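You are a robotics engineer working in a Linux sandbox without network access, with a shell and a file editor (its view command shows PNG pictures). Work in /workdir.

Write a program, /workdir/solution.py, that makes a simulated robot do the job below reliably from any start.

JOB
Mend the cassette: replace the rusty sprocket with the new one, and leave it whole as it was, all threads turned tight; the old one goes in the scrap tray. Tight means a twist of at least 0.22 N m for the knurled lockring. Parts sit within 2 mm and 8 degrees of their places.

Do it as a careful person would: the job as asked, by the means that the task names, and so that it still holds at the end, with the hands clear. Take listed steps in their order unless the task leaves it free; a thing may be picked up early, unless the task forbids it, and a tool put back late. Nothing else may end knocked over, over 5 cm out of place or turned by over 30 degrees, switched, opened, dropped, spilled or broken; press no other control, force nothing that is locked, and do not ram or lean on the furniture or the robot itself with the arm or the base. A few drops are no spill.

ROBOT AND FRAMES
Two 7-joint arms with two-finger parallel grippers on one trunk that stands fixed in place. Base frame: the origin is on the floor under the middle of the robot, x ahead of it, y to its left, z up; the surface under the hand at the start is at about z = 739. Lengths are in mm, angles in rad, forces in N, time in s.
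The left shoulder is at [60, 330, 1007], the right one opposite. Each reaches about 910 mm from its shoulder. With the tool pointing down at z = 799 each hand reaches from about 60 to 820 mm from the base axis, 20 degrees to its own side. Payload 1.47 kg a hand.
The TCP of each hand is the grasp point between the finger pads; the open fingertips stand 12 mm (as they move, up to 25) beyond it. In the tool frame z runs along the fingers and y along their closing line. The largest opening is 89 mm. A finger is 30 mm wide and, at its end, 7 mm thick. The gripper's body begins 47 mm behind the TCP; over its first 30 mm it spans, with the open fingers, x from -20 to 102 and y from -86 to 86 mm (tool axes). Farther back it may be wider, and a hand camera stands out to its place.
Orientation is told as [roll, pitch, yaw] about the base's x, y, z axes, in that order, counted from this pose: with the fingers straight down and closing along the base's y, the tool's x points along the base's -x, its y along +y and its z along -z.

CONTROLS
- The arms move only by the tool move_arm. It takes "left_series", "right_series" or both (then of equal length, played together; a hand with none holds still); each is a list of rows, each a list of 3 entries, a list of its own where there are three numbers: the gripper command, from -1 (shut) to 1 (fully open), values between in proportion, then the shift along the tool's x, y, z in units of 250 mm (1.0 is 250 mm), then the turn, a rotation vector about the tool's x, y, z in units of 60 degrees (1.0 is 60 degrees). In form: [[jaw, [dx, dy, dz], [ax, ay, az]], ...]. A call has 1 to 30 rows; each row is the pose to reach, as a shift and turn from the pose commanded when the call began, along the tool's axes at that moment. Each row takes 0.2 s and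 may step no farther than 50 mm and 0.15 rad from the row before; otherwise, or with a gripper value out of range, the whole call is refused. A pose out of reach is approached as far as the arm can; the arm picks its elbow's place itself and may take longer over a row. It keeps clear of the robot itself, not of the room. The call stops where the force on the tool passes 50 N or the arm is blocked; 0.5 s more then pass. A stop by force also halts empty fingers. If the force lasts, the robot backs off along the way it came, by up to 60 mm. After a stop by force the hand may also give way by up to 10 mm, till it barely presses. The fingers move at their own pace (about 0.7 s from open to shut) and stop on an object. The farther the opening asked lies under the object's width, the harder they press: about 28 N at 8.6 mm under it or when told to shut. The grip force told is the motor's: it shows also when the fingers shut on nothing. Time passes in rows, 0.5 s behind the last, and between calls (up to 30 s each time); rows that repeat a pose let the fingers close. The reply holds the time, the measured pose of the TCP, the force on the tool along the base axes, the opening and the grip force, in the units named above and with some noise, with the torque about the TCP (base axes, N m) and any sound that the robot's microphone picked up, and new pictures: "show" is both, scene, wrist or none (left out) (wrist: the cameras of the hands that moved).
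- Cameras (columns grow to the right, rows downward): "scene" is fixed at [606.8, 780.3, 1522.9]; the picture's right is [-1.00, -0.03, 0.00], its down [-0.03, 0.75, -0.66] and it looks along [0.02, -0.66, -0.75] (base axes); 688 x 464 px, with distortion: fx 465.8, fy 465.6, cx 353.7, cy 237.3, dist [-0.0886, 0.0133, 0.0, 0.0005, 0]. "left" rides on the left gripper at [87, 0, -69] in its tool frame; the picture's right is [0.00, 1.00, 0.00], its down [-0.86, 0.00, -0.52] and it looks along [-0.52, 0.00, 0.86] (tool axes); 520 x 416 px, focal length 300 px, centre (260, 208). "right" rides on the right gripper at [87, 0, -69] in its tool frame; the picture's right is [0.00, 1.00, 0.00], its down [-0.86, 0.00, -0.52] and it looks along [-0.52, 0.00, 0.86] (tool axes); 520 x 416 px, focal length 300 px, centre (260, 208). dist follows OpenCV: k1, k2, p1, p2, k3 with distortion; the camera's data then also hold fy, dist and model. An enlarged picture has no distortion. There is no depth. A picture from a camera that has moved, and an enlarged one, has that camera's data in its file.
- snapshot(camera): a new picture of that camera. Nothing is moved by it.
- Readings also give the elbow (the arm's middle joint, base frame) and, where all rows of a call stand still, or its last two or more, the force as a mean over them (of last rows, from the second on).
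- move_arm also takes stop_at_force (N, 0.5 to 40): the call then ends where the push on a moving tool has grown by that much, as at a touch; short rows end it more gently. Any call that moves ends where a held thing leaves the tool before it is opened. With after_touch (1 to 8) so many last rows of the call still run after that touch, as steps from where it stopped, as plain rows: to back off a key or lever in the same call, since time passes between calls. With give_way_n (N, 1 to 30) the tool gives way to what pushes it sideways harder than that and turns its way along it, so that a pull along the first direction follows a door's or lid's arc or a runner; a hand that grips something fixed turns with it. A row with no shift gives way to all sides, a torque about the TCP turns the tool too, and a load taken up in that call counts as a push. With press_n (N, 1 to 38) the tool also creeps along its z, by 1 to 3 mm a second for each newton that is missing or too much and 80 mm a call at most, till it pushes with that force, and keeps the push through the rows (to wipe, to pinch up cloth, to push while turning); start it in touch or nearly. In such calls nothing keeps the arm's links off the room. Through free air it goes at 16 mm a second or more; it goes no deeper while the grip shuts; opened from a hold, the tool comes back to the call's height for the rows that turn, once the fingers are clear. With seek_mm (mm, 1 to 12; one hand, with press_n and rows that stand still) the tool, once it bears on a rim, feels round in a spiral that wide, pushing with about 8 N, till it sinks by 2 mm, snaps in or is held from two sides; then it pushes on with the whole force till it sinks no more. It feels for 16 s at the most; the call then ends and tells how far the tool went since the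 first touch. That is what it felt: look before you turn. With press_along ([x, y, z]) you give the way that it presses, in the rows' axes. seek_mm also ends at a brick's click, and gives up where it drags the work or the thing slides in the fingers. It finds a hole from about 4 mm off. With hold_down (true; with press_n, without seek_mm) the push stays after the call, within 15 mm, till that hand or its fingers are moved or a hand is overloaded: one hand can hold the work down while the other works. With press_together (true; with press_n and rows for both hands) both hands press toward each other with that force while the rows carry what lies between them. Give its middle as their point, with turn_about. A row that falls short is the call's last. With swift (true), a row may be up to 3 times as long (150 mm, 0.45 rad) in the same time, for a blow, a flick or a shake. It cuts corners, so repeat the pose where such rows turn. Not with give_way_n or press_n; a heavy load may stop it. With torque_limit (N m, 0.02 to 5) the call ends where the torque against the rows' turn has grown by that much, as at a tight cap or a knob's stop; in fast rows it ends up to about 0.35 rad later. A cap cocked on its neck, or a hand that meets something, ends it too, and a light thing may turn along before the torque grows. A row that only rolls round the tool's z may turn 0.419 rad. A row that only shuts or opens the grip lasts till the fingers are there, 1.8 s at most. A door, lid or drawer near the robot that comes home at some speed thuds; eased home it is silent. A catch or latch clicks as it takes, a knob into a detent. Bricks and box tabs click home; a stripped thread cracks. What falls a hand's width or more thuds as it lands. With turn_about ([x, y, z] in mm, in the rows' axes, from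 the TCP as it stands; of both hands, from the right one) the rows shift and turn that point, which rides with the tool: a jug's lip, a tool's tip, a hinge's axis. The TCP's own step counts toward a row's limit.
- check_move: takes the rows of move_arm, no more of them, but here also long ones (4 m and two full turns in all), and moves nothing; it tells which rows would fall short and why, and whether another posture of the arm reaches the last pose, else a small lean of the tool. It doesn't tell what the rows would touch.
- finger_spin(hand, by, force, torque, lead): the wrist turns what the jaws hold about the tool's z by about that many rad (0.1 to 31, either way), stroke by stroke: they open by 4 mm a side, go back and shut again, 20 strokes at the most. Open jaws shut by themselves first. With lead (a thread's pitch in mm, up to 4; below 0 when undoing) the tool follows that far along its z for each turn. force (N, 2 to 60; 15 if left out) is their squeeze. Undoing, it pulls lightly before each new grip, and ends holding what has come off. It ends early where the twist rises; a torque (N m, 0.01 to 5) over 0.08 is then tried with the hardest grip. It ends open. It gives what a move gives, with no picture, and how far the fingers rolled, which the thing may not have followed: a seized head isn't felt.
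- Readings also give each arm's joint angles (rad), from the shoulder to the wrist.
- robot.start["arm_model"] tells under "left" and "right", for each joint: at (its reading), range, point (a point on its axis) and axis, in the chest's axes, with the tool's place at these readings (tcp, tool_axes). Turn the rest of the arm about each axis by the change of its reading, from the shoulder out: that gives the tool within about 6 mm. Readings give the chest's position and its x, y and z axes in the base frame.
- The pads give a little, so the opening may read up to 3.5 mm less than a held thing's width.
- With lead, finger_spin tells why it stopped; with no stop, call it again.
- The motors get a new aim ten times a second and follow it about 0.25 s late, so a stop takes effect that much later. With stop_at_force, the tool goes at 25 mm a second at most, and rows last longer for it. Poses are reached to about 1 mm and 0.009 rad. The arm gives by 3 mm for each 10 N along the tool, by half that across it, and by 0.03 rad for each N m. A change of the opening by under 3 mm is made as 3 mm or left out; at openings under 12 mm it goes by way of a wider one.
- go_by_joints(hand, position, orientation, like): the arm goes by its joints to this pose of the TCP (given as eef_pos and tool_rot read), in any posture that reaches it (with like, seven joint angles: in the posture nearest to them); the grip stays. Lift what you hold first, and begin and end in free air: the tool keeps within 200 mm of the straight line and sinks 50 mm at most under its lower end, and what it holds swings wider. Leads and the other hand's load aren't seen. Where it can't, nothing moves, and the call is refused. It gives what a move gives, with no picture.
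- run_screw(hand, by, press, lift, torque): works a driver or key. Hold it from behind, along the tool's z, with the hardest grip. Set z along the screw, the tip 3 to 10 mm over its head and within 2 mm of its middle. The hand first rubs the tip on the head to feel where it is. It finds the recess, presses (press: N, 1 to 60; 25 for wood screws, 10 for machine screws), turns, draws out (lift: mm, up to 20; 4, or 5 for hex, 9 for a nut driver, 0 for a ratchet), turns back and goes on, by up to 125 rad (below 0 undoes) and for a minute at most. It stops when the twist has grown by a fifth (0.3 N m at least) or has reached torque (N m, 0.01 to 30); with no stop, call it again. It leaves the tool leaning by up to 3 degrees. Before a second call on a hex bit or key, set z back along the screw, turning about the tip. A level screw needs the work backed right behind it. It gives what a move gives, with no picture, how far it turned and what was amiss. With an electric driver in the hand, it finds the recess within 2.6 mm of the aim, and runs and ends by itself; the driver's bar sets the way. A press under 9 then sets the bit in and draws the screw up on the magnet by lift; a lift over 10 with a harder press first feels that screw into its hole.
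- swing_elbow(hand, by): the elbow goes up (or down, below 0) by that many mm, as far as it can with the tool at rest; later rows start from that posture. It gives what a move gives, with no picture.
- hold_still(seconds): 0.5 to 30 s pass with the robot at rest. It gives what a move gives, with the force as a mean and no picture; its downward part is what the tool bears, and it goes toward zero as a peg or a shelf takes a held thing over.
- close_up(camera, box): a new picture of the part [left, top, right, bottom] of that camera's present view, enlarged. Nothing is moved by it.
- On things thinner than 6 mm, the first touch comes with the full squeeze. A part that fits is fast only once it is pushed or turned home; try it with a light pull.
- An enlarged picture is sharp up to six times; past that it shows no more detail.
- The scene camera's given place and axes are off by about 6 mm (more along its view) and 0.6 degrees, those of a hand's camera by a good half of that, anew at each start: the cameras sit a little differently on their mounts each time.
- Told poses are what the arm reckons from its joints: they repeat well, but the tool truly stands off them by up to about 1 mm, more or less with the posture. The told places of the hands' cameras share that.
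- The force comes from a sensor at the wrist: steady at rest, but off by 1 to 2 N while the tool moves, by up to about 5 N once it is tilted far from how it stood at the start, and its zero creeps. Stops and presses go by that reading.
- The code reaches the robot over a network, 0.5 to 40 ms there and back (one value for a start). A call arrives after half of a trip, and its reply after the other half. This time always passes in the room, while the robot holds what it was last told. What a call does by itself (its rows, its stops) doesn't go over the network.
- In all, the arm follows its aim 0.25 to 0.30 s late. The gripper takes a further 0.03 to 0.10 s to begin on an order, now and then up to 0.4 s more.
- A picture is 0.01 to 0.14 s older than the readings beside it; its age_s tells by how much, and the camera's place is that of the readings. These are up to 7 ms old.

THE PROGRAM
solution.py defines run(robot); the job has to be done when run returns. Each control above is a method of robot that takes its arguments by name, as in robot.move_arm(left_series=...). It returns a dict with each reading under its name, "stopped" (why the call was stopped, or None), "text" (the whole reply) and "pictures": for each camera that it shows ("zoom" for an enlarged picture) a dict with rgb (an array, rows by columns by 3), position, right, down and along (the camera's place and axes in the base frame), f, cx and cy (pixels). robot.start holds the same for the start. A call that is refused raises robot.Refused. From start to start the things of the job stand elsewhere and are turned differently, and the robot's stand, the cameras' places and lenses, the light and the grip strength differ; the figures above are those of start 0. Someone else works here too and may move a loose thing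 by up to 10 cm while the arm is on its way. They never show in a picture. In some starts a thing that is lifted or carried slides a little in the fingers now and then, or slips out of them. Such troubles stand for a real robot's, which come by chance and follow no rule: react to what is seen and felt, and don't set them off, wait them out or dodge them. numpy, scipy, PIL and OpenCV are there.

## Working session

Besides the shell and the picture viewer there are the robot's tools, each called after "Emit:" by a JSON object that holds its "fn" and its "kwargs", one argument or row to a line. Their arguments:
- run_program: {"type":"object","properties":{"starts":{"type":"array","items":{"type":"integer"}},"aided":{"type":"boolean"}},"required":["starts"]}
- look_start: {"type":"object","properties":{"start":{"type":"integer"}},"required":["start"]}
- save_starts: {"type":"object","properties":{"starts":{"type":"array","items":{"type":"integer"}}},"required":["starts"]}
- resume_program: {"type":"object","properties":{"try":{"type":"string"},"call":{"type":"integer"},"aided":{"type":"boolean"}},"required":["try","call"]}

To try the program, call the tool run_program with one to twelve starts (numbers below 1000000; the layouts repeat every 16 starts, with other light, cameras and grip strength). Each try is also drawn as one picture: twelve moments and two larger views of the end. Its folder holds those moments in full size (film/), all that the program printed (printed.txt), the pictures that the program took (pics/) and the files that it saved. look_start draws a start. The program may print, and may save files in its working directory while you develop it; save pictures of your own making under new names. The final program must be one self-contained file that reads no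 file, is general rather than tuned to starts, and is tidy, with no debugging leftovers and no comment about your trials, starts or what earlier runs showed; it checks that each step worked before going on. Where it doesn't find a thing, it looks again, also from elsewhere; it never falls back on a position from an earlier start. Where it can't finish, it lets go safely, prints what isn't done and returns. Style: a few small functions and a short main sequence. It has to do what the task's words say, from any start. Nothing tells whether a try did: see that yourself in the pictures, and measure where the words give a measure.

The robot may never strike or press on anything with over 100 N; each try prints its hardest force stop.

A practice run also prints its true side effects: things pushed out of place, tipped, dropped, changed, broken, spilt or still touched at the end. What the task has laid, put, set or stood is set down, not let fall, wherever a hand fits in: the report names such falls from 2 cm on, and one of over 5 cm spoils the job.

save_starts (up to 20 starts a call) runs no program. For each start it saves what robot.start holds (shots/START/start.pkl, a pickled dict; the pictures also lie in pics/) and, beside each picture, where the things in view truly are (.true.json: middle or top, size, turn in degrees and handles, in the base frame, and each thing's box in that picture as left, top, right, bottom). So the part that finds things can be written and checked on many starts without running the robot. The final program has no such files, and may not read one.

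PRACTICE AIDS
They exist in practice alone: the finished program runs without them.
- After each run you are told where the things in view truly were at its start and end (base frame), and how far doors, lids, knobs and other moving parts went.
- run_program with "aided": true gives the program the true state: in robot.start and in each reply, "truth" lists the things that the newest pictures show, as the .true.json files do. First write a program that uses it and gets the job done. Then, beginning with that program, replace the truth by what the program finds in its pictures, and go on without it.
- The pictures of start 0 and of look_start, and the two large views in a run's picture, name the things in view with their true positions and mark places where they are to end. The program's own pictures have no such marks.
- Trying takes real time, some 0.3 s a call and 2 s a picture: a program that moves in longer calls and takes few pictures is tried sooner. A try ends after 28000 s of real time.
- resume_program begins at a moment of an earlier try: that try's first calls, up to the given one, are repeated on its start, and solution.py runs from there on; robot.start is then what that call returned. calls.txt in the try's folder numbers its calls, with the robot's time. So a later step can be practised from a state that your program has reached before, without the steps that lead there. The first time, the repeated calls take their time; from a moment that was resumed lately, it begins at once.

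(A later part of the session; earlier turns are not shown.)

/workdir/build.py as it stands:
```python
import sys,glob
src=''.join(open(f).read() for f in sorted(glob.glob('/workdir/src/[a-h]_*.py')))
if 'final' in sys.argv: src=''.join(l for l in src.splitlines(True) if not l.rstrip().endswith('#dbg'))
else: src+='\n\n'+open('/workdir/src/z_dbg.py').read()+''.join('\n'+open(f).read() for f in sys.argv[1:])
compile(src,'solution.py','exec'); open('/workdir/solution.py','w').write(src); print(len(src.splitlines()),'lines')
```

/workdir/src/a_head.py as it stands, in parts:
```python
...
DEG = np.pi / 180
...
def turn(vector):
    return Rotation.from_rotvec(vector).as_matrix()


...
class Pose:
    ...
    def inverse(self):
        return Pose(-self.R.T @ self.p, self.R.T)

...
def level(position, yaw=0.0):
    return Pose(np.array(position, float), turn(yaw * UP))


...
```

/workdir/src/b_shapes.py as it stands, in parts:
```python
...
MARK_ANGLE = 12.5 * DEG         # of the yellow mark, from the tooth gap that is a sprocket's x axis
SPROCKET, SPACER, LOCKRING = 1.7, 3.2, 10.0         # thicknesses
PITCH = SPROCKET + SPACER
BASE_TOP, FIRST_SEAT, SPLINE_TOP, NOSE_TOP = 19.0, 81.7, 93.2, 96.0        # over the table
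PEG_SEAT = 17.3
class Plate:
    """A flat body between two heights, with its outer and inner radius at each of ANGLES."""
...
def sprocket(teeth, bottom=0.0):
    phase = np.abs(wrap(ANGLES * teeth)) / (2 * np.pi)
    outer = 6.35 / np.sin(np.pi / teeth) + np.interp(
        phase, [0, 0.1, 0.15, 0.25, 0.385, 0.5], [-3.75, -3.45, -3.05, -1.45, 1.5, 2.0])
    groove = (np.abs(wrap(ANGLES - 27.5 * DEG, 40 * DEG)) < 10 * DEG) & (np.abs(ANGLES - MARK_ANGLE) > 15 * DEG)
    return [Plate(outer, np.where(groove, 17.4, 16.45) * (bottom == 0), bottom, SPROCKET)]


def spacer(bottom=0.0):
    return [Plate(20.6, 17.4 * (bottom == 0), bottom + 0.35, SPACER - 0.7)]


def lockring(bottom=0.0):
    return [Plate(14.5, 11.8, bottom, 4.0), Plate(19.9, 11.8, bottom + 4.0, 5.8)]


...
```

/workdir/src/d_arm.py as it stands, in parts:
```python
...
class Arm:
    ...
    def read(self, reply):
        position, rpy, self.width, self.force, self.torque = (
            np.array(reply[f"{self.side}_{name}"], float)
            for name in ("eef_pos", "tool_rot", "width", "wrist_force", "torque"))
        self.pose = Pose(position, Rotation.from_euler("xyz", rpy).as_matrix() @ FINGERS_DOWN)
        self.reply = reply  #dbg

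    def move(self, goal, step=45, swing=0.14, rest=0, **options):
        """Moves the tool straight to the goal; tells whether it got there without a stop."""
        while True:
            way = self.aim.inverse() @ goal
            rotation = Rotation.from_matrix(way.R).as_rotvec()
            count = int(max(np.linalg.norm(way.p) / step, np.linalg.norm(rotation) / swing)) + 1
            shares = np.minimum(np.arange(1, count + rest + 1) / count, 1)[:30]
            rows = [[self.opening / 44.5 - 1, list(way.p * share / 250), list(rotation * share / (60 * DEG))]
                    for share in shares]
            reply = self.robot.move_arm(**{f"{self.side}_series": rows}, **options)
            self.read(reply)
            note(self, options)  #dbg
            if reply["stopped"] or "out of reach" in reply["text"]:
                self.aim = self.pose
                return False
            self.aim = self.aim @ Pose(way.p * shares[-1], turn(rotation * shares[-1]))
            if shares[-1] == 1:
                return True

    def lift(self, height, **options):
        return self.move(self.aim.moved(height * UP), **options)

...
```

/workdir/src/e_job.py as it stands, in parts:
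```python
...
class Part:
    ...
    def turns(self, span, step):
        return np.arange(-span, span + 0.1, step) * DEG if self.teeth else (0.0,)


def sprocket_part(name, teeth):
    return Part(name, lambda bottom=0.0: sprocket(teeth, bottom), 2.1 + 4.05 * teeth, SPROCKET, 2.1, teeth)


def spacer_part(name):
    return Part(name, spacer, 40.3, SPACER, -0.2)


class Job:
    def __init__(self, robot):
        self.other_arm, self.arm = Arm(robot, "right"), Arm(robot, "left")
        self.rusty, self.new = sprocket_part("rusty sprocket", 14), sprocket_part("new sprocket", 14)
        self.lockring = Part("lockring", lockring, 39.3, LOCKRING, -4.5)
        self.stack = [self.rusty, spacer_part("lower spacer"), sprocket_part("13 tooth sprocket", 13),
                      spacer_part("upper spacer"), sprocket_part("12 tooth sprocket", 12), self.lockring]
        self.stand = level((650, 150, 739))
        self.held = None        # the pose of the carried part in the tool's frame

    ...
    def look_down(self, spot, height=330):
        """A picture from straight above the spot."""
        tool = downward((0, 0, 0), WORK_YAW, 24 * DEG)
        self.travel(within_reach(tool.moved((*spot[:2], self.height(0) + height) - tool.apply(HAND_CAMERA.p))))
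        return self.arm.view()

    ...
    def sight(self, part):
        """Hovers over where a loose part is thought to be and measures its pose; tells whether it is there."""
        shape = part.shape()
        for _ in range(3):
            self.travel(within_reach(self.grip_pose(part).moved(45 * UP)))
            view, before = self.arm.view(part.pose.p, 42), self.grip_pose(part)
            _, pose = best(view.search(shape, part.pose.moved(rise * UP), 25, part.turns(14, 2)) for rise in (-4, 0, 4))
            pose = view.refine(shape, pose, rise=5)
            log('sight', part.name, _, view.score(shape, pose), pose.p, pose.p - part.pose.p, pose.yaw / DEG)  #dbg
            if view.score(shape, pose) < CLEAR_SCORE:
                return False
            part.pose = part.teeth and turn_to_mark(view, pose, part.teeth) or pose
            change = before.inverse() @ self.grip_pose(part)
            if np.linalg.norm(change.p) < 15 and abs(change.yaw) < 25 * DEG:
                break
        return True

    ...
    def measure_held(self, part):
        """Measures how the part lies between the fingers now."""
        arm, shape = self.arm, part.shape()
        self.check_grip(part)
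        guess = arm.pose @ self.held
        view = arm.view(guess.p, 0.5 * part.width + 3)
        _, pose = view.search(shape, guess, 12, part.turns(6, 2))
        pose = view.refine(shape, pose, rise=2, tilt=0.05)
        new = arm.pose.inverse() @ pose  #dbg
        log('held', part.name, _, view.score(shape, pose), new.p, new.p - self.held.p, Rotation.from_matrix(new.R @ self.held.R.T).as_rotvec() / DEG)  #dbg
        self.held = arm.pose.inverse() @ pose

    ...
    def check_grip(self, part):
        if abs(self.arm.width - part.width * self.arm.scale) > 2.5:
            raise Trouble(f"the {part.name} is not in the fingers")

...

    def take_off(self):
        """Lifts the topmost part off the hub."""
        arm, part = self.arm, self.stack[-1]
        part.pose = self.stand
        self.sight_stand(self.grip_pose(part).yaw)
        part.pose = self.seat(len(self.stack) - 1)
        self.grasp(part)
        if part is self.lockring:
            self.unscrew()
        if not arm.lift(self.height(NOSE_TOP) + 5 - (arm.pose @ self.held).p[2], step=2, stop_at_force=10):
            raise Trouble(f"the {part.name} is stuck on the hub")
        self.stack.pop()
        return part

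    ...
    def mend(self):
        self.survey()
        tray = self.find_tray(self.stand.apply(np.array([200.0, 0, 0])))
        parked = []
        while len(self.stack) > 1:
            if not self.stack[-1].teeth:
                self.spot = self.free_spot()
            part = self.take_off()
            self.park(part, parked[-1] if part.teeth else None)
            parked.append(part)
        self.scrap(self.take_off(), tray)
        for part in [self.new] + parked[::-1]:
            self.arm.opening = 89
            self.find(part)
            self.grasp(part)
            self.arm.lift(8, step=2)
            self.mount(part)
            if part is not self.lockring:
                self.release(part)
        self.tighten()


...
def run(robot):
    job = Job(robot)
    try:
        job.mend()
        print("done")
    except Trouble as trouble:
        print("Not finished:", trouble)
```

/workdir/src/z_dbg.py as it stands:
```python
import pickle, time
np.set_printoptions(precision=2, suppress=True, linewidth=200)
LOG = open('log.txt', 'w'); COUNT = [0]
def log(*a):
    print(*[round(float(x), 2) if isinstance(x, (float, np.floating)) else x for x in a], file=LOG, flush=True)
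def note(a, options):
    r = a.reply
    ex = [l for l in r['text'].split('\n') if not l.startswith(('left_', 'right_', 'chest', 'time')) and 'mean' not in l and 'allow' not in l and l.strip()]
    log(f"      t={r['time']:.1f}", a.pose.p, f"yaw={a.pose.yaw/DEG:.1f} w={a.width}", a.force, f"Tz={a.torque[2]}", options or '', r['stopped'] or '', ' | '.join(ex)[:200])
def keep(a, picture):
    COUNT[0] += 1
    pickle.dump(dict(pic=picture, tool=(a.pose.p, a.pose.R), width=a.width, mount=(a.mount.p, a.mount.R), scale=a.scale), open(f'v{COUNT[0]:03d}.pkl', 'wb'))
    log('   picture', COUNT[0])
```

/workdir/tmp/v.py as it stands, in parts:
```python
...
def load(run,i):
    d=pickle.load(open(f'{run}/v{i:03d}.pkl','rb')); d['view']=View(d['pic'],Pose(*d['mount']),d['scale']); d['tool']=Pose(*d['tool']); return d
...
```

```bash
cd /workdir && python3 - <<'EOF'
s=open('src/b_shapes.py').read()
s=s.replace("1.7, 3.2, 10.0  ","1.7, 3.22, 10.0 ")
s=s.replace("= 19.0, 81.7, 93.2, 96.0","= 17.8, 81.66, 93.2, 96.0")
s=s.replace("np.where(groove, 17.4, 16.45)","np.where(groove, 17.55, 16.6)")
s=s.replace("Plate(20.6, 17.4 *","Plate(20.82, 17.6 *")
s=s.replace("Plate(14.5, 11.8, bottom, 4.0), Plate(19.9, 11.8, bottom + 4.0, 5.8)","Plate(14.5, 11.85, bottom + 0.4, 3.4), Plate(20.1, 11.85, bottom + 3.8, 6.0)")
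s=s.replace("69.2","69.6").replace("59.2","59.6")
open('src/b_shapes.py','w').write(s)
s=open('src/e_job.py').read()
s=s.replace("2.1 + 4.05 * teeth","2.9 + 4.02 * teeth").replace("spacer, 40.3","spacer, 40.6").replace("lockring, 39.3","lockring, 39.6")
s=s.replace('''            self.arm.lift(8, step=2)
''','''            if part is self.new:
                self.lever_off()
            self.arm.lift(8, step=2, rest=2)
            log('lifted', self.arm.force)  #dbg
''')
s=s.replace('''    def take_off(self):''','''    def lever_off(self):
        """Tips a sprocket over the shoulder of its peg; a straight pull would lift the light board with it."""
        arm = self.arm
        shoulder = level(self.held.p + (0, 19, 0))
        tip = shoulder @ Pose(np.zeros(3), turn([9 * DEG, 0, 0])) @ shoulder.inverse()
        arm.move(arm.aim, rest=5, press_n=12)
        arm.move(arm.aim @ tip, swing=0.02, press_n=12)

    def take_off(self):''')
s=s.replace("for rise in (-4, 0, 4))","for rise in range(-18, 19, 6))").replace("part.turns(14, 2)","part.turns(14, 2.8)")
s=s.replace('''        self.check_grip(part)
        guess =''','''        self.check_grip(part)
        guess =''').replace("0.5 * part.width + 3","0.5 * part.width + 6")
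s=s.replace('''        print("Not finished:", trouble)''','''        print("Not finished:", trouble)
        job.arm.lift(30); job.look_down(job.arm.aim.p)''')
open('src/e_job.py','w').write(s)
s=open('src/d_arm.py').read()
s=s.replace('''if reply["stopped"] or "out of reach" in reply["text"]:''','''if reply["stopped"] or "out of reach" in reply["text"] or "press_n" in options:''')
open('src/d_arm.py','w').write(s)
EOF
python3 build.py
```

```text
815 lines
```

Emit:
{"fn": "run_program", "kwargs": {
  "starts": [1,2,3,4,9,12],
  "aided": true
}}

```text
start 1: the program ran to its end; ended at 167 s after 91 calls; force stops 0; side effects: none; picture: runs/022_start1/film.png
truly, at the start (base frame, mm): riveted sprocket cluster middle [694.0, 75.0, 798.0], turned -99.0 degrees; sixteen tooth sprocket middle [694.0, 75.0, 806.0], turned -99.0 degrees; new sprocket middle [709.0, 406.0, 748.0], turned -49.0 degrees; thirteen tooth sprocket middle [694.0, 75.0, 816.0], turned -99.0 degrees; twelve tooth sprocket middle [694.0, 75.0, 821.0], turned -99.0 degrees; knurled lockring middle [694.0, 75.0, 824.0], turned 157.0 degrees; rusty sprocket middle [694.0, 75.0, 811.0], turned -99.0 degrees; scrap top [638.0, -166.0, 734.0], turned -123.0 degrees; scrap tray middle [638.0, -166.0, 744.0], turned -123.0 degrees; cassette stand middle [694.0, 75.0, 777.0], turned -99.0 degrees; sprocket board middle [737.0, 316.0, 740.0], turned -99.0 degrees
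truly, at the end (base frame, mm): 
Not finished: the lockring is not in the fingers

start 2: the program ran to its end; ended at 530 s after 341 calls; force stops 0; side effects: wc sprocket is still touched; picture: runs/022_start2/film.png
truly, at the start (base frame, mm): riveted sprocket cluster middle [667.0, 125.0, 803.0], turned -98.0 degrees; sixteen tooth sprocket middle [667.0, 125.0, 810.0], turned -98.0 degrees; new sprocket middle [676.0, 458.0, 754.0], turned -48.0 degrees; thirteen tooth sprocket middle [667.0, 125.0, 820.0], turned -98.0 degrees; twelve tooth sprocket middle [667.0, 125.0, 824.0], turned -98.0 degrees; knurled lockring middle [667.0, 125.0, 828.0], turned 162.0 degrees; rusty sprocket middle [667.0, 125.0, 815.0], turned -98.0 degrees; scrap top [636.0, -117.0, 741.0], turned -97.0 degrees; scrap tray middle [636.0, -117.0, 751.0], turned -97.0 degrees; cassette stand middle [667.0, 125.0, 783.0], turned -98.0 degrees; club jersey middle [708.0, -376.0, 773.0], its own corners (two of the hem, then the upper outer ends) [[629.0, -360.0, 739.0], [706.0, -353.0, 739.0], [709.0, -476.0, 738.0], [659.0, -295.0, 740.0]], the middle of its top edge [791.0, -441.0, 739.0], 17% lying open
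truly, at the end (base frame, mm): riveted sprocket cluster middle [667.0, 125.0, 803.0], turned -99.0 degrees; sixteen tooth sprocket middle [667.0, 125.0, 810.0], turned -99.0 degrees; spacer ring middle [667.0, 125.0, 813.0], turned -99.0 degrees; new sprocket middle [667.0, 172.0, 955.0], turned -71.0 degrees; spacer ring middle [406.0, 110.0, 739.0], turned -98.0 degrees; thirteen tooth sprocket middle [475.0, 1.0, 741.0], turned -99.0 degrees; spacer ring middle [475.0, 2.0, 739.0], turned -98.0 degrees; twelve tooth sprocket middle [495.0, 92.0, 747.0], turned -98.0 degrees; knurled lockring middle [497.0, 93.0, 742.0], turned 130.0 degrees; rusty sprocket middle [649.0, -16.0, 738.0], turned -66.0 degrees; cassette stand middle [667.0, 125.0, 783.0], turned -98.0 degrees; cassette leaflet middle [919.0, 91.0, 870.0], turned -109.0 degrees; sprocket board middle [708.0, 367.0, 747.0], turned -98.0 degrees; scrap tray middle [636.0, -118.0, 751.0], turned -97.0 degrees
Not finished: the new sprocket does not go onto the hub

start 3: the program ran to its end; ended at 39 s after 33 calls; force stops 0; side effects: none; picture: runs/022_start3/film.png
truly, at the start (base frame, mm): riveted sprocket cluster middle [687.0, 69.0, 803.0], turned -101.0 degrees; sixteen tooth sprocket middle [688.0, 69.0, 811.0], turned -101.0 degrees; new sprocket middle [716.0, 410.0, 753.0], turned -51.0 degrees; thirteen tooth sprocket middle [688.0, 69.0, 821.0], turned -101.0 degrees; twelve tooth sprocket middle [688.0, 69.0, 826.0], turned -101.0 degrees; knurled lockring middle [687.0, 69.0, 829.0], turned -101.0 degrees; rusty sprocket middle [688.0, 69.0, 816.0], turned -101.0 degrees; scrap top [670.0, -109.0, 738.0], turned -127.0 degrees; scrap tray middle [670.0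, -109.0, 748.0], turned -127.0 degrees; red towel middle [799.0, 608.0, 750.0], its own corners [[825.0, 544.0, 735.0], [893.0, 607.0, 735.0], [716.0, 652.0, 735.0], [705.0, 491.0, 735.0]], 35% lying open
truly, at the end (base frame, mm): riveted sprocket cluster middle [687.0, 69.0, 803.0], turned -101.0 degrees; sixteen tooth sprocket middle [688.0, 69.0, 811.0], turned -101.0 degrees; new sprocket middle [716.0, 410.0, 753.0], turned -51.0 degrees; thirteen tooth sprocket middle [688.0, 69.0, 821.0], turned -101.0 degrees; twelve tooth sprocket middle [688.0, 69.0, 826.0], turned -101.0 degrees; knurled lockring middle [687.0, 69.0, 829.0], turned -101.0 degrees; rusty sprocket middle [688.0, 69.0, 816.0], turned -101.0 degrees; scrap top [670.0, -109.0, 738.0], turned -127.0 degrees; sprocket board middle [740.0, 309.0, 745.0], turned -101.0 degrees; red towel middle [799.0, 608.0, 750.0], its own corners [[825.0, 544.0, 735.0], [893.0, 607.0, 735.0], [716.0, 652.0, 735.0], [705.0, 491.0, 735.0]], 35% lying open; cassette stand middle [687.0, 69.0, 782.0], turned -101.0 degrees
Not finished: the stand is nowhere to be seen

start 4: the program ran to its end; ended at 279 s after 184 calls; force stops 0; side effects: none; picture: runs/022_start4/film.png
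truly, at the start (base frame, mm): riveted sprocket cluster middle [635.0, 166.0, 798.0], turned -81.0 degrees; sixteen tooth sprocket middle [635.0, 166.0, 806.0], turned -81.0 degrees; new sprocket middle [537.0, 495.0, 749.0], turned -31.0 degrees; thirteen tooth sprocket middle [635.0, 166.0, 815.0], turned -81.0 degrees; twelve tooth sprocket middle [635.0, 166.0, 820.0], turned -81.0 degrees; knurled lockring middle [635.0, 166.0, 823.0], turned 91.0 degrees; rusty sprocket middle [635.0, 166.0, 810.0], turned -81.0 degrees; scrap top [628.0, -45.0, 736.0], turned -60.0 degrees; sprocket board middle [600.0, 409.0, 741.0], turned -81.0 degrees; scrap tray middle [628.0, -45.0, 748.0], turned -60.0 degrees; cassette stand middle [635.0, 166.0, 778.0], turned -81.0 degrees
truly, at the end (base frame, mm): riveted sprocket cluster middle [635.0, 166.0, 798.0], turned -81.0 degrees; sixteen tooth sprocket middle [635.0, 166.0, 806.0], turned -81.0 degrees; new sprocket middle [537.0, 495.0, 749.0], turned -31.0 degrees; spacer ring middle [509.0, 173.0, 733.0], turned -83.0 degrees; thirteen tooth sprocket middle [375.0, 108.0, 736.0], turned -81.0 degrees; spacer ring middle [375.0, 108.0, 733.0], turned -80.0 degrees; twelve tooth sprocket middle [466.0, 121.0, 742.0], turned -81.0 degrees; knurled lockring middle [466.0, 123.0, 737.0], turned 85.0 degrees; rusty sprocket middle [635.0, 166.0, 810.0], turned -81.0 degrees; scrap top [628.0, -45.0, 736.0], turned -60.0 degrees; cassette stand middle [635.0, 166.0, 778.0], turned -81.0 degrees; sprocket board middle [600.0, 409.0, 741.0], turned -81.0 degrees; scrap tray middle [628.0, -45.0, 748.0], turned -60.0 degrees; cassette leaflet middle [864.0, 253.0, 865.0], turned -87.0 degrees
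Not finished: the lower spacer is not in the fingers

start 9: the program ran to its end; ended at 32 s after 16 calls; force stops 0; side effects: none; picture: runs/022_start9/film.png
truly, at the start (base frame, mm): riveted sprocket cluster middle [590.0, 284.0, 803.0], turned -81.0 degrees; sixteen tooth sprocket middle [590.0, 284.0, 812.0], turned -81.0 degrees; new sprocket middle [496.0, 610.0, 752.0], turned -31.0 degrees; thirteen tooth sprocket middle [590.0, 284.0, 822.0], turned -81.0 degrees; twelve tooth sprocket middle [590.0, 284.0, 826.0], turned -81.0 degrees; knurled lockring middle [590.0, 284.0, 830.0], turned -122.0 degrees; rusty sprocket middle [590.0, 284.0, 817.0], turned -81.0 degrees; scrap top [614.0, 36.0, 739.0], turned -52.0 degrees; scrap tray middle [614.0, 36.0, 750.0], turned -52.0 degrees; sprocket board middle [556.0, 527.0, 745.0], turned -81.0 degrees; cassette stand middle [590.0, 284.0, 782.0], turned -81.0 degrees; club jersey middle [778.0, -182.0, 770.0], its own corners (two of the hem, then the upper outer ends) [[698.0, -190.0, 737.0], [770.0, -160.0, 736.0], [810.0, -276.0, 736.0], [707.0, -119.0, 738.0]], the middle of its top edge [878.0, -219.0, 737.0], 17% lying open; cassette leaflet middle [830.0, 368.0, 868.0], turned -89.0 degrees
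truly, at the end (base frame, mm): riveted sprocket cluster middle [590.0, 284.0, 803.0], turned -81.0 degrees; sixteen tooth sprocket middle [590.0, 284.0, 812.0], turned -81.0 degrees; new sprocket middle [496.0, 610.0, 752.0], turned -31.0 degrees; thirteen tooth sprocket middle [590.0, 284.0, 822.0], turned -81.0 degrees; spacer ring middle [590.0, 284.0, 824.0], turned -81.0 degrees; twelve tooth sprocket middle [590.0, 284.0, 826.0], turned -81.0 degrees; knurled lockring middle [590.0, 284.0, 830.0], turned -122.0 degrees; rusty sprocket middle [590.0, 284.0, 817.0], turned -81.0 degrees; scrap top [614.0, 36.0, 739.0], turned -52.0 degrees; cassette stand middle [590.0, 284.0, 782.0], turned -81.0 degrees; sprocket board middle [556.0, 527.0, 745.0], turned -81.0 degrees; cassette leaflet middle [830.0, 368.0, 868.0], turned -89.0 degrees; scrap tray middle [614.0, 36.0, 750.0], turned -52.0 degrees
truly, parts that move: brown mailer front wall turns from 90 (shut) to 0 (open) degrees: 0 at the start, 0 to 0 on the way, 0 at the end; brown mailer right front ear turns from 90 (shut) to 0 (open) degrees: -0 at the start, -0 to -0 on the way, -0 at the end
Not finished: the fingers met nothing where a surface should be

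start 12: the program ran to its end; ended at 367 s after 235 calls; force stops 0; side effects: none; picture: runs/022_start12/film.png
truly, at the start (base frame, mm): riveted sprocket cluster middle [689.0, 109.0, 796.0], turned -84.0 degrees; sixteen tooth sprocket middle [689.0, 109.0, 804.0], turned -84.0 degrees; new sprocket middle [610.0, 440.0, 750.0], turned -34.0 degrees; thirteen tooth sprocket middle [689.0, 109.0, 813.0], turned -84.0 degrees; twelve tooth sprocket middle [689.0, 109.0, 818.0], turned -84.0 degrees; knurled lockring middle [689.0, 109.0, 820.0], turned -84.0 degrees; rusty sprocket middle [689.0, 109.0, 808.0], turned -84.0 degrees; scrap top [678.0, -76.0, 736.0], turned -76.0 degrees; sprocket board middle [667.0, 353.0, 742.0], turned -84.0 degrees; cassette stand middle [689.0, 109.0, 776.0], turned -84.0 degrees; scrap tray middle [678.0, -76.0, 747.0], turned -76.0 degrees
truly, at the end (base frame, mm): riveted sprocket cluster middle [689.0, 109.0, 796.0], turned -84.0 degrees; sixteen tooth sprocket middle [689.0, 109.0, 804.0], turned -84.0 degrees; spacer ring middle [689.0, 109.0, 806.0], turned -84.0 degrees; new sprocket middle [620.0, 448.0, 750.0], turned -35.0 degrees; spacer ring middle [426.0, 68.0, 733.0], turned -84.0 degrees; thirteen tooth sprocket middle [501.0, 172.0, 736.0], turned -84.0 degrees; spacer ring middle [501.0, 171.0, 733.0], turned -83.0 degrees; twelve tooth sprocket middle [516.0, 81.0, 742.0], turned -84.0 degrees; knurled lockring middle [515.0, 82.0, 736.0], turned -133.0 degrees; rusty sprocket middle [680.0, 20.0, 750.0], turned -54.0 degrees; scrap top [678.0, -76.0, 736.0], turned -76.0 degrees; cassette stand middle [689.0, 109.0, 776.0], turned -84.0 degrees; cassette leaflet middle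 [938.0, 108.0, 864.0], turned -90.0 degrees; sprocket board middle [673.0, 359.0, 742.0], turned -86.0 degrees; scrap tray middle [678.0, -76.0, 747.0], turned -76.0 degrees
Not finished: the new sprocket is not in the fingers
```

```bash
cd /workdir; cat > lg <<'EOF'
#!/bin/bash
# lg run : summary lines
grep -v '^      t=\|picture\|settle' runs/$1/log.txt | cut -c1-${2:-150}
EOF
chmod +x lg; sed -i 's/; the commanded pose now.*//; s/stopped in row/row/; s/the force on the tool changed by as much as was asked/F/' runs/022*/log.txt
echo == 1; tail -14 runs/022_start1/log.txt | cut -c1-250; echo == 3; ./lg 022_start3; echo == 4; tail -12 runs/022_start4/log.txt | cut -c1-250; echo == 9; cat runs/022_start9/log.txt | cut -c1-250; echo == 12;  grep -A9 'grasped rusty' runs/022_start12/log.txt | cut -c1-250; tail -13 runs/022_start12/log.txt | cut -c1-250; echo == 2; grep -A9 'grasped rusty' runs/022_start2/log.txt | cut -c1-250; grep -A14 'grasped new' runs/022_start2/log.txt | cut -c1-250; grep -h '^held' runs/022*/log.txt | sort
```

```text
== 1
      t=148.5 [693.2  75.2 849.4] yaw=11.9 w=46.7 [ 0.2 -0.3 -0.6] Tz=-0.01   
   settle 0.6 [ 0.1   0.23 -0.31] [-0.32  0.11  0.08]
      t=150.4 [693.4  74.6 849.8] yaw=12.1 w=39.5 [ 2.9 -2.   0.6] Tz=0.02   
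      t=155.2 [693.4  74.9 850.3] yaw=169.7 w=39.5 [-0.5 -2.4  2.1] Tz=0.0   
      t=156.8 [693.1  76.2 855.1] yaw=169.7 w=39.5 [-0.1 -0.2 -0.6] Tz=0.0 {'stop_at_force': 4}  
unscrewed 4
      t=157.8 [692.9  75.1 859.1] yaw=169.6 w=39.5 [ 0.4 -0.1 -0.7] Tz=0.0 {'stop_at_force': 10}  
      t=158.7 [693.5  75.5 878.4] yaw=169.6 w=39.5 [ 0.2 -0.2 -0.5] Tz=0.0   
      t=161.5 [530.   57.9 878.2] yaw=86.4 w=0.0 [ 0.1 -0.2 -0.5] Tz=0.01  row 12 (left hand): the held thing left the tool; the commanded pose is now the measured one heard: thud | stopped in row 12 (left hand): the held thing left the tool; the com
      t=163.1 [520.7  55.8 804.3] yaw=81.1 w=0.0 [ 0.2 -0.4 -0.3] Tz=0.0   
      t=163.8 [520.1  55.4 834.1] yaw=81.1 w=0.0 [ 0.2 -0.2 -0.4] Tz=0.0   
      t=164.7 [520.8  56.2 878.6] yaw=81.2 w=0.0 [ 0.  -0.2 -0.2] Tz=0.0   
      t=166.7 [520.3 107.4 961.9] yaw=89.8 w=0.0 [ 0.3 -0.3 -0.3] Tz=-0.03   
   picture 11
== 3
find_stand 0.1 [0.05 0.06 0.06] [679.29 408.45 718.05] 99.12
find_stand 0.12 [0.06 0.06 0.06] [687.59 385.48 712.24] 65.94
find_stand 0.1 [0.05 0.06 0.06] [679.86 409.03 717.16] -125.79
find_stand 0.1 [0.05 0.06 0.06] [678.72 408.15 719.15] -125.97
find_stand 0.13 [0.05 0.06 0.06] [691.57 387.44 705.8 ] 125.7
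find_stand 0.09 [0.05 0.05 0.06] [675.15 409.94 726.  ] 126.07
find_stand 0.12 [0.06 0.06 0.06] [688.65 386.46 710.4 ] 126.08
find_stand 0.12 [0.05 0.06 0.07] [692.15 387.84 703.12] 125.85
find_stand 0.07 [0.02 0.02 0.02] [650.56 499.7  770.87] 53.69
== 4
      t=267.7 [634.2 167.3 836.5] yaw=99.2 w=44.7 [ 0.3 -0.1 -0.7] Tz=0.03   
   settle 0.6 [ 0.02  0.1  -0.34] [-0.26 -0.16  0.07]
      t=269.1 [634.7 167.3 836.4] yaw=99.3 w=38.7 [0.2 0.1 1.7] Tz=0.02   
grasped lower spacer 40.64 [-0.05  0.   24.42]
      t=271.5 [634.1 167.1 853.2] yaw=99.3 w=38.7 [ 0.2 -0.3 -0.4] Tz=0.02 {'stop_at_force': 10}  
      t=272.2 [634.3 167.8 876.9] yaw=99.3 w=38.7 [ 0.2  0.1 -0.5] Tz=0.03   
      t=273.4 [536.  194.  877.4] yaw=99.4 w=0.0 [ 0.1 -0.2  0. ] Tz=0.02  row 3 (left hand): the held thing left the tool; the commanded pose is now the measured one heard: thud | stopped in row 3 (left hand): the held thing left the tool; the comma
      t=275.1 [459.  214.2 801.6] yaw=99.3 w=0.0 [ 0.1 -0.3 -0.3] Tz=0.03   
      t=275.8 [459.3 214.4 832.1] yaw=99.3 w=0.0 [ 0.  -0.1 -0.5] Tz=0.02   
      t=276.8 [458.7 214.2 877.4] yaw=99.3 w=0.0 [ 0.1 -0.2 -0.2] Tz=0.03   
      t=278.7 [459.  265.9 964.3] yaw=90.1 w=0.0 [ 0.5 -0.2  0.4] Tz=0.04   
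   picture 21
== 9
      t=5.2 [ 299.8 -399.5 1100.1] yaw=-0.0 w=88.8 [-0.4  0.1 -0.4] Tz=0.01   
      t=8.0 [ 542.1  308.9 1005.1] yaw=44.0 w=88.8 [ 0.   0.4 -0.3] Tz=0.03   left hand out of reach, approached as far as the arm can: row 6 (row 6: joint 7 at its end (1 is at the shoulder); short by 3.0 mm and 0.017 rad)
   picture 1
   picture 2
find_stand 0.83 [0.4  0.43 0.56] [584.97 283.36 732.36] -81.68
      t=12.4 [ 542.5  310.  1004.1] yaw=44.0 w=88.8 [ 0.1  0.2 -0.2] Tz=0.02   left hand out of reach, approached as far as the arm can: row 1 (row 1: joint 7 at its end (1 is at the shoulder); short by 22.0 mm and 0.14 rad)
   picture 3
spot -8.0 90.0 65.99
      t=13.7 [ 541.9  309.9 1002. ] yaw=44.0 w=44.0 [0.1 0.1 0. ] Tz=0.02   left hand out of reach, approached as far as the arm can: row 1 (row 1: joint 7 at its end (1 is at the shoulder); short by 26.0 mm and 0.14 rad)
      t=14.5 [539.6 308.4 998.8] yaw=44.5 w=44.0 [ 0.   0.2 -0.1] Tz=0.02   left hand out of reach, approached as far as the arm can: row 1 (row 1: joint 7 at its end (1 is at the shoulder); short by 37.0 mm and 0.14 rad)
      t=21.0 [540.  308.6 977.8] yaw=44.5 w=44.0 [-0.1  0.3  0.1] Tz=0.02 {'stop_at_force': 3}  
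      t=27.6 [539.6 308.9 957.3] yaw=44.5 w=44.0 [-0.1  0.  -0.3] Tz=0.02 {'stop_at_force': 3}  
      t=30.5 [539.9 308.9 949.2] yaw=44.5 w=44.0 [-0.1  0.   0.2] Tz=0.02 {'stop_at_force': 3}  
      t=31.3 [540.  308.6 979.2] yaw=44.5 w=44.0 [ 0.4  0.2 -0.4] Tz=0.0   
      t=32.0 [538.4 310.7 979.3] yaw=45.1 w=44.0 [-0.2  0.3 -0.1] Tz=0.03   left hand out of reach, approached as far as the arm can: row 1 (row 1: joint 7 at its end (1 is at the shoulder); short by 7.0 mm and 0.122 rad)
   picture 4
== 12
grasped rusty sprocket 58.91 [ 0.29  0.   20.01]
      t=321.1 [688.4 109.  847. ] yaw=96.3 w=54.7 [0.3 0.2 0.1] Tz=0.01 {'stop_at_force': 10}  
lean 6.0
      t=322.0 [687.9 109.6 875.4] yaw=96.4 w=54.7 [ 0.1 -0.1  0.3] Tz=0.01   
      t=323.4 [680.7  18.7 874.8] yaw=120.8 w=54.7 [0.2 0.1 0.1] Tz=0.01   left hand out of reach, approached as far as the arm can: row 4 (row 4: joint 1 at its end (1 is at the shoulder); short by 16.0 mm and 0.07 rad)
      t=324.2 [681.   16.5 872.7] yaw=121.4 w=54.7 [0.2 0.1 0. ] Tz=0.0   left hand out of reach, approached as far as the arm can: row 1 (row 1: joint 1 at its end (1 is at the shoulder); short by 24.0 mm and 0.105 rad)
      t=327.9 [681.1  16.6 828. ] yaw=121.4 w=54.7 [0.  0.3 0.2] Tz=0.01 {'stop_at_force': 3}  
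      t=334.4 [680.6  16.2 807.8] yaw=121.4 w=54.7 [-0.1  0.2  0.3] Tz=0.01 {'stop_at_force': 3}  
      t=337.6 [680.9  16.4 797.9] yaw=121.4 w=54.7 [0.1 0.  0.3] Tz=0.0 {'stop_at_force': 3}  
released rusty sprocket [681.76  15.37 777.94] 45.77
      t=354.5 [609.4 440.2 769.4] yaw=124.1 w=54.7 [0.3 0.  0.5] Tz=0.06   
grasped new sprocket 58.91 [-0.29  0.   19.75]
      t=356.3 [609.5 440.2 769.2] yaw=124.1 w=54.7 [-4.6  0.7 11.8] Tz=0.06 {'press_n': 12}  
      t=359.0 [607.3 437.2 769.8] yaw=123.8 w=41.9 [-5.5 -2.1 15.6] Tz=0.06 {'press_n': 12}  
      t=360.9 [607.2 437.6 770.2] yaw=123.7 w=41.6 [-0.6 -2.5  4.7] Tz=0.0   
lifted [-0.6 -2.5  4.7]
      t=361.7 [607.3 439.8 826.8] yaw=124.2 w=0.0 [-0.3  0.1  0.4] Tz=-0.01  row 2 (left hand): the held thing left the tool; the commanded pose is now the measured one stopped in row 2 (left hand): the held thing left the tool; the commanded pose is
      t=364.4 [687.7 109.  886.7] yaw=74.2 w=0.0 [0.3 0.  0.5] Tz=0.01   
   picture 25
stand 0.56 0.58 [688.36 109.45 732.16] -83.63
      t=365.5 [688.2 109.  916. ] yaw=74.2 w=0.0 [0.4 0.1 0. ] Tz=0.0   
      t=367.4 [687.9 160.6 963.8] yaw=89.8 w=0.0 [ 0.5  0.2 -0.1] Tz=-0.02   
   picture 26
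== 2
grasped rusty sprocket 59.44 [ 0.54  0.   19.61]
      t=280.9 [667.1 126.3 853.1] yaw=82.0 w=56.0 [-0.1 -0.2 -0.3] Tz=0.0 {'stop_at_force': 10}  
lean 6.0
      t=281.7 [666.5 126.4 882.5] yaw=82.0 w=56.0 [ 0.   0.2 -0.3] Tz=0.0   
      t=283.6 [646.9 -20.9 883.2] yaw=119.0 w=56.0 [0.  0.  0.1] Tz=0.01   left hand out of reach, approached as far as the arm can: row 5 (row 5: joint 1 at its end (1 is at the shoulder); short by 4.0 mm and 0.017 rad)
      t=284.4 [646.4 -22.1 881.8] yaw=118.8 w=56.0 [-0.1  0.  -0.2] Tz=0.02   left hand out of reach, approached as far as the arm can: row 1 (row 1: joint 1 at its end (1 is at the shoulder); short by 36.0 mm and 0.122 rad)
      t=287.9 [646.8 -21.9 836.5] yaw=118.8 w=56.0 [0. 0. 0.] Tz=0.01 {'stop_at_force': 3}  
      t=294.5 [647.1 -22.2 816.6] yaw=118.8 w=56.0 [-0.1 -0.1 -0.3] Tz=0.02 {'stop_at_force': 3}  
      t=297.7 [646.9 -22.3 807.2] yaw=118.8 w=56.0 [-0.1 -0.1 -0.2] Tz=0.02 {'stop_at_force': 3}  
released rusty sprocket [648.08 -23.79 787.67] 50.12
grasped new sprocket 59.44 [ 0.01  0.   19.47]
      t=323.7 [676.7 458.8 771.8] yaw=109.5 w=56.0 [-3.5  0.7 11.4] Tz=-0.03 {'press_n': 12}  
      t=325.9 [674.3 457.5 771.9] yaw=109.4 w=55.7 [-2.6 -0.1 13.6] Tz=0.01 {'press_n': 12}  
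      t=327.7 [673.9 457.4 772.3] yaw=109.5 w=55.7 [ 0.8 -0.6  2.8] Tz=0.06   
lifted [ 0.8 -0.6  2.8]
      t=328.8 [672.6 457.2 872.2] yaw=109.5 w=55.7 [ 0.1 -0.3 -0.4] Tz=0.04   
      t=331.6 [665.9 125.7 882.8] yaw=59.4 w=55.7 [ 0.1  0.1 -0.4] Tz=0.0   
   picture 26
stand 0.49 0.5 [667.25 125.84 737.55] -97.95
   picture 27
held new sprocket 0.5 0.76 [-0.52 -0.02 17.43] [-0.53 -0.02 -2.04] [-4.01  0.43  0.28]
      t=333.4 [665.6 126.5 837.2] yaw=59.6 w=56.0 [3.1 0.3 0.5] Tz=0.0   
      t=334.4 [664.3 125.3 846. ] yaw=59.7 w=56.0 [ 0.3 -0.3 -0.3] Tz=0.02   
      t=335.4 [665.5 125.6 847.1] yaw=59.7 w=56.0 [ 0.  -0.2 -0.3] Tz=0.02   
      t=336.4 [666.2 125.7 847. ] yaw=59.7 w=56.0 [ 0.1 -0.3 -0.3] Tz=0.02   
held 12 tooth sprocket 0.75 0.75 [-0.05  0.05 20.88] [-0.05  0.05  0.19] [-0.1  -0.03 -0.16]
held 12 tooth sprocket 0.76 0.73 [-0.28  0.41 20.96] [-0.5   0.41 -0.02] [ 0.04  0.02 -0.28]
held 12 tooth sprocket 0.78 0.8 [-0.55  0.07 21.82] [-0.7   0.07  0.76] [ 0.03  0.07 -0.01]
held 13 tooth sprocket 0.72 0.75 [-0.23 -0.16 20.59] [-0.52 -0.16  0.56] [ 0.16 -0.   -0.48]
held 13 tooth sprocket 0.74 0.73 [-0.15  0.31 19.49] [-0.41  0.31 -0.85] [-0.44  0.07 -0.13]
held 13 tooth sprocket 0.76 0.76 [ 0.   -0.12 20.52] [ 0.06 -0.12 -0.33] [-0.26  0.15 -0.03]
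held lockring 0.62 0.52 [-0.47  0.71 26.9 ] [ 0.35  0.32 -1.58] [-0.08  0.42 -0.01]
held lockring 0.63 0.52 [ 0.98 -0.27 28.36] [ 0.62 -0.37 -0.73] [ 0.29  0.44 -0.01]
held lockring 0.66 0.54 [-0.08 -0.21 27.  ] [ 0.49 -0.09 -0.82] [-0.07 -0.07  0.  ]
held lower spacer 0.94 0.9 [-0.08 -0.13 24.06] [ 0.01 -0.13 -0.3 ] [-0.1  -0.32 -0.  ]
held lower spacer 0.95 0.93 [-0.71 -0.04 24.55] [-0.5  -0.04  0.31] [-0.18 -0.15  0.01]
held new sprocket 0.41 0.5 [-0.78  0.3  16.95] [0.81 0.31 0.39] [-0.73 -2.99  0.51]
held new sprocket 0.5 0.76 [-0.52 -0.02 17.43] [-0.53 -0.02 -2.04] [-4.01  0.43  0.28]
held new sprocket 0.68 0.74 [-1.59 -0.01 16.56] [-0.45  0.12 -0.3 ] [-0.71 -0.36  0.85]
held new sprocket 0.7 0.75 [-1.14 -0.14 16.86] [-0.62 -0.11 -0.57] [ 0.32 -0.27  0.9 ]
held upper spacer 0.92 0.9 [-0.66  0.08 25.  ] [-0.73  0.08  0.29] [ 0.11 -0.12  0.  ]
held upper spacer 0.94 0.88 [-0.26  0.44 24.25] [-0.35  0.44 -0.2 ] [-0.06 -0.17  0.  ]
held upper spacer 0.95 0.91 [-0.45 -0.15 24.4 ] [-0.31 -0.15  0.02] [ 0.01 -0.09 -0.  ]
```

```bash
cd /workdir && for r in runs/017* runs/022*; do echo $r $(stat -c %y $r/v001.pkl | cut -c12-19) $(stat -c %y $(ls $r/v*.pkl | tail -1) | cut -c12-19) $(stat -c %y $r/film.png | cut -c12-19) $(tail -1 $r/calls.txt); done; head -5 runs/022_start3/log.txt | cut -c1-250; python3 - <<'EOF'
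import pickle,numpy as np
for s in range(16):
    S=pickle.load(open(f'shots/{s}/start.pkl','rb')); print(s,np.round(S['left_joint angles'],2),S['left_elbow'],np.round(S['right_joint angles'],2))
S=pickle.load(open(f'shots/0/start.pkl','rb')); print(S['arm_model']['left']); print([j['range'] for j in S['arm_model']['right']['joints']])
EOF
```

```text
runs/017_start0 04:39:03 05:04:17 00:00:00 375 571.0 s move_arm
runs/017_start5 04:39:00 05:07:37 00:00:00 398 572.3 s move_arm
runs/022_start1 05:41:29 05:51:19 00:00:00 91 166.7 s snapshot
runs/022_start12 05:41:52 06:02:02 00:00:00 235 367.4 s snapshot
runs/022_start2 05:42:07 06:17:07 00:00:00 341 530.5 s snapshot
runs/022_start3 05:41:30 05:42:30 00:00:00 33 39.5 s snapshot
runs/022_start4 05:41:31 05:56:39 00:00:00 184 278.7 s snapshot
runs/022_start9 05:41:34 05:41:59 00:00:00 16 32.0 s snapshot
      t=3.9 [ 299.9 -399.9 1099.4] yaw=0.0 w=88.9 [ 0.1  0.4 -0.1] Tz=0.01   
      t=6.5 [563.5 400.5 978.6] yaw=50.9 w=88.9 [-0.3 -0.3  0.1] Tz=-0.03   left hand out of reach, approached as far as the arm can: row 7 (row 7: joint 7 at its end (1 is at the shoulder); short by 6.0 mm and 0.017 rad)
   picture 1
   picture 2
find_stand 0.1 [0.05 0.06 0.06] [679.29 408.45 718.05] 99.12
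0 [ 1.08 -0.65 -0.62  2.22 -0.36  1.48 -2.55] [19.0, 469.0, 1267.1] [ 0.94 -0.31 -0.27  2.05 -0.08  1.39 -2.44]
1 [ 1.33 -0.29 -0.87  2.02 -0.23  1.32 -2.6 ] [86.0, 390.2, 1296.9] [ 1.15 -0.34 -0.64  2.08 -0.21  1.34 -2.56]
2 [ 1.24 -0.76 -0.67  2.12 -0.44  1.66 -2.46] [34.0, 504.1, 1246.9] [ 0.85 -0.14 -0.35  2.12 -0.05  1.15 -2.62]
3 [-0.68  0.14 -0.05  1.8   0.01  1.2   2.41] [131.0, 390.0, 1290.1] [ 1.15 -0.4  -0.65  2.14 -0.24  1.33 -2.55]
4 [ 1.4  -0.83 -1.02  2.24 -0.68  1.46 -2.48] [71.0, 533.0, 1224.9] [ 0.48  0.05  0.14  1.78 -0.01  1.32 -2.52]
5 [ 1.24 -0.51 -0.7   2.09 -0.32  1.46 -2.5 ] [57.9, 442.9, 1282.1] [ 1.07 -0.53 -0.4   2.06 -0.2   1.57 -2.43]
6 [ 0.56 -0.56 -0.27  2.21 -0.14  1.47 -2.8 ] [-25.8, 402.2, 1283.0] [ 0.46 -0.05  0.09  1.95  0.    1.24 -2.59]
7 [ 0.9  -0.34 -0.25  1.9  -0.08  1.57 -2.47] [39.0, 377.2, 1300.1] [ 1.07 -0.53 -0.4   2.07 -0.2   1.56 -2.43]
8 [ 0.77 -0.48 -0.39  2.15 -0.18  1.44 -2.7 ] [7.9, 408.1, 1289.1] [ 0.62 -0.12 -0.11  1.98 -0.01  1.27 -2.62]
9 [-0.67 -0.33  0.39  2.15  0.13  1.3   2.81] [34.0, 283.9, 1300.1] [ 0.12  0.13  0.44  1.71 -0.06  1.32 -2.57]
10 [ 1.31 -0.58 -0.94  2.1  -0.46  1.43 -2.61] [67.1, 471.0, 1268.9] [ 0.18  0.07  0.34  1.69 -0.02  1.38 -2.62]
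11 [ 1.04 -0.5  -0.39  2.11 -0.18  1.5  -2.43] [28.0, 424.0, 1288.0] [ 0.77 -0.13 -0.26  2.02 -0.04  1.26 -2.62]
12 [ 1.61 -0.64 -1.18  2.15 -0.61  1.32 -2.45] [115.0, 487.9, 1253.0] [ 1.15 -0.25 -0.63  2.08 -0.16  1.28 -2.56]
13 [ 1.12 -0.52 -0.45  2.11 -0.22  1.51 -2.4 ] [36.0, 433.1, 1284.8] [ 1.15 -0.21 -0.62  2.04 -0.13  1.28 -2.56]
14 [ 1.63 -0.65 -1.16  2.1  -0.6   1.37 -2.45] [118.1, 485.9, 1254.0] [ 1.16 -0.31 -0.66  2.16 -0.2   1.24 -2.56]
15 [ 1.04  1.19 -2.05  1.81  1.06  1.9   2.19] [234.0, 127.0, 1138.0] [ 0.63 -0.2   0.04  1.94  0.    1.4  -2.47]
{'at': [1.07565, -0.6449, -0.61854, 2.21465, -0.35797, 1.48301, -2.5487], 'range': [[-3.05433, 3.05433], [-2.02458, 2.05949], [-3.05433, 3.05433], [-0.05236, 3.15905], [-3.05433, 3.05433], [-1.65806, 3.10669], [-3.05433, 3.05433]], 'point': [[60.0, 330.0, 0.0], [60.0, 330.0, 0.0], [-23.7, 485.0, 234.2], [19.3, 469.4, 259.9], [323.0, 298.1, 302.0], [323.0, 298.1, 302.0], [386.1, 255.8, 205.0]], 'axis': [[0.0, 0.0, -1.0], [0.8799, 0.4752, 0.0], [0.2856, -0.5289, -0.7991], [0.4967, 0.7948, -0.3485], [-0.8269, 0.5554, 0.0881], [0.5576, 0.8301, 0.0005], [0.0, -0.0006, 1.0]], 'slides': [False, False, False, False, False, False, False], 'tcp': [386.1, 255.9, 55.2], 'tool_axes': [[-1.0, -0.0015, 0.0], [-0.0015, 1.0, 0.0006], [0.0, 0.0006, -1.0]]}Traceback (most recent call last):
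  File "<stdin>", line 4, in <module>
KeyError: 'joints'
```

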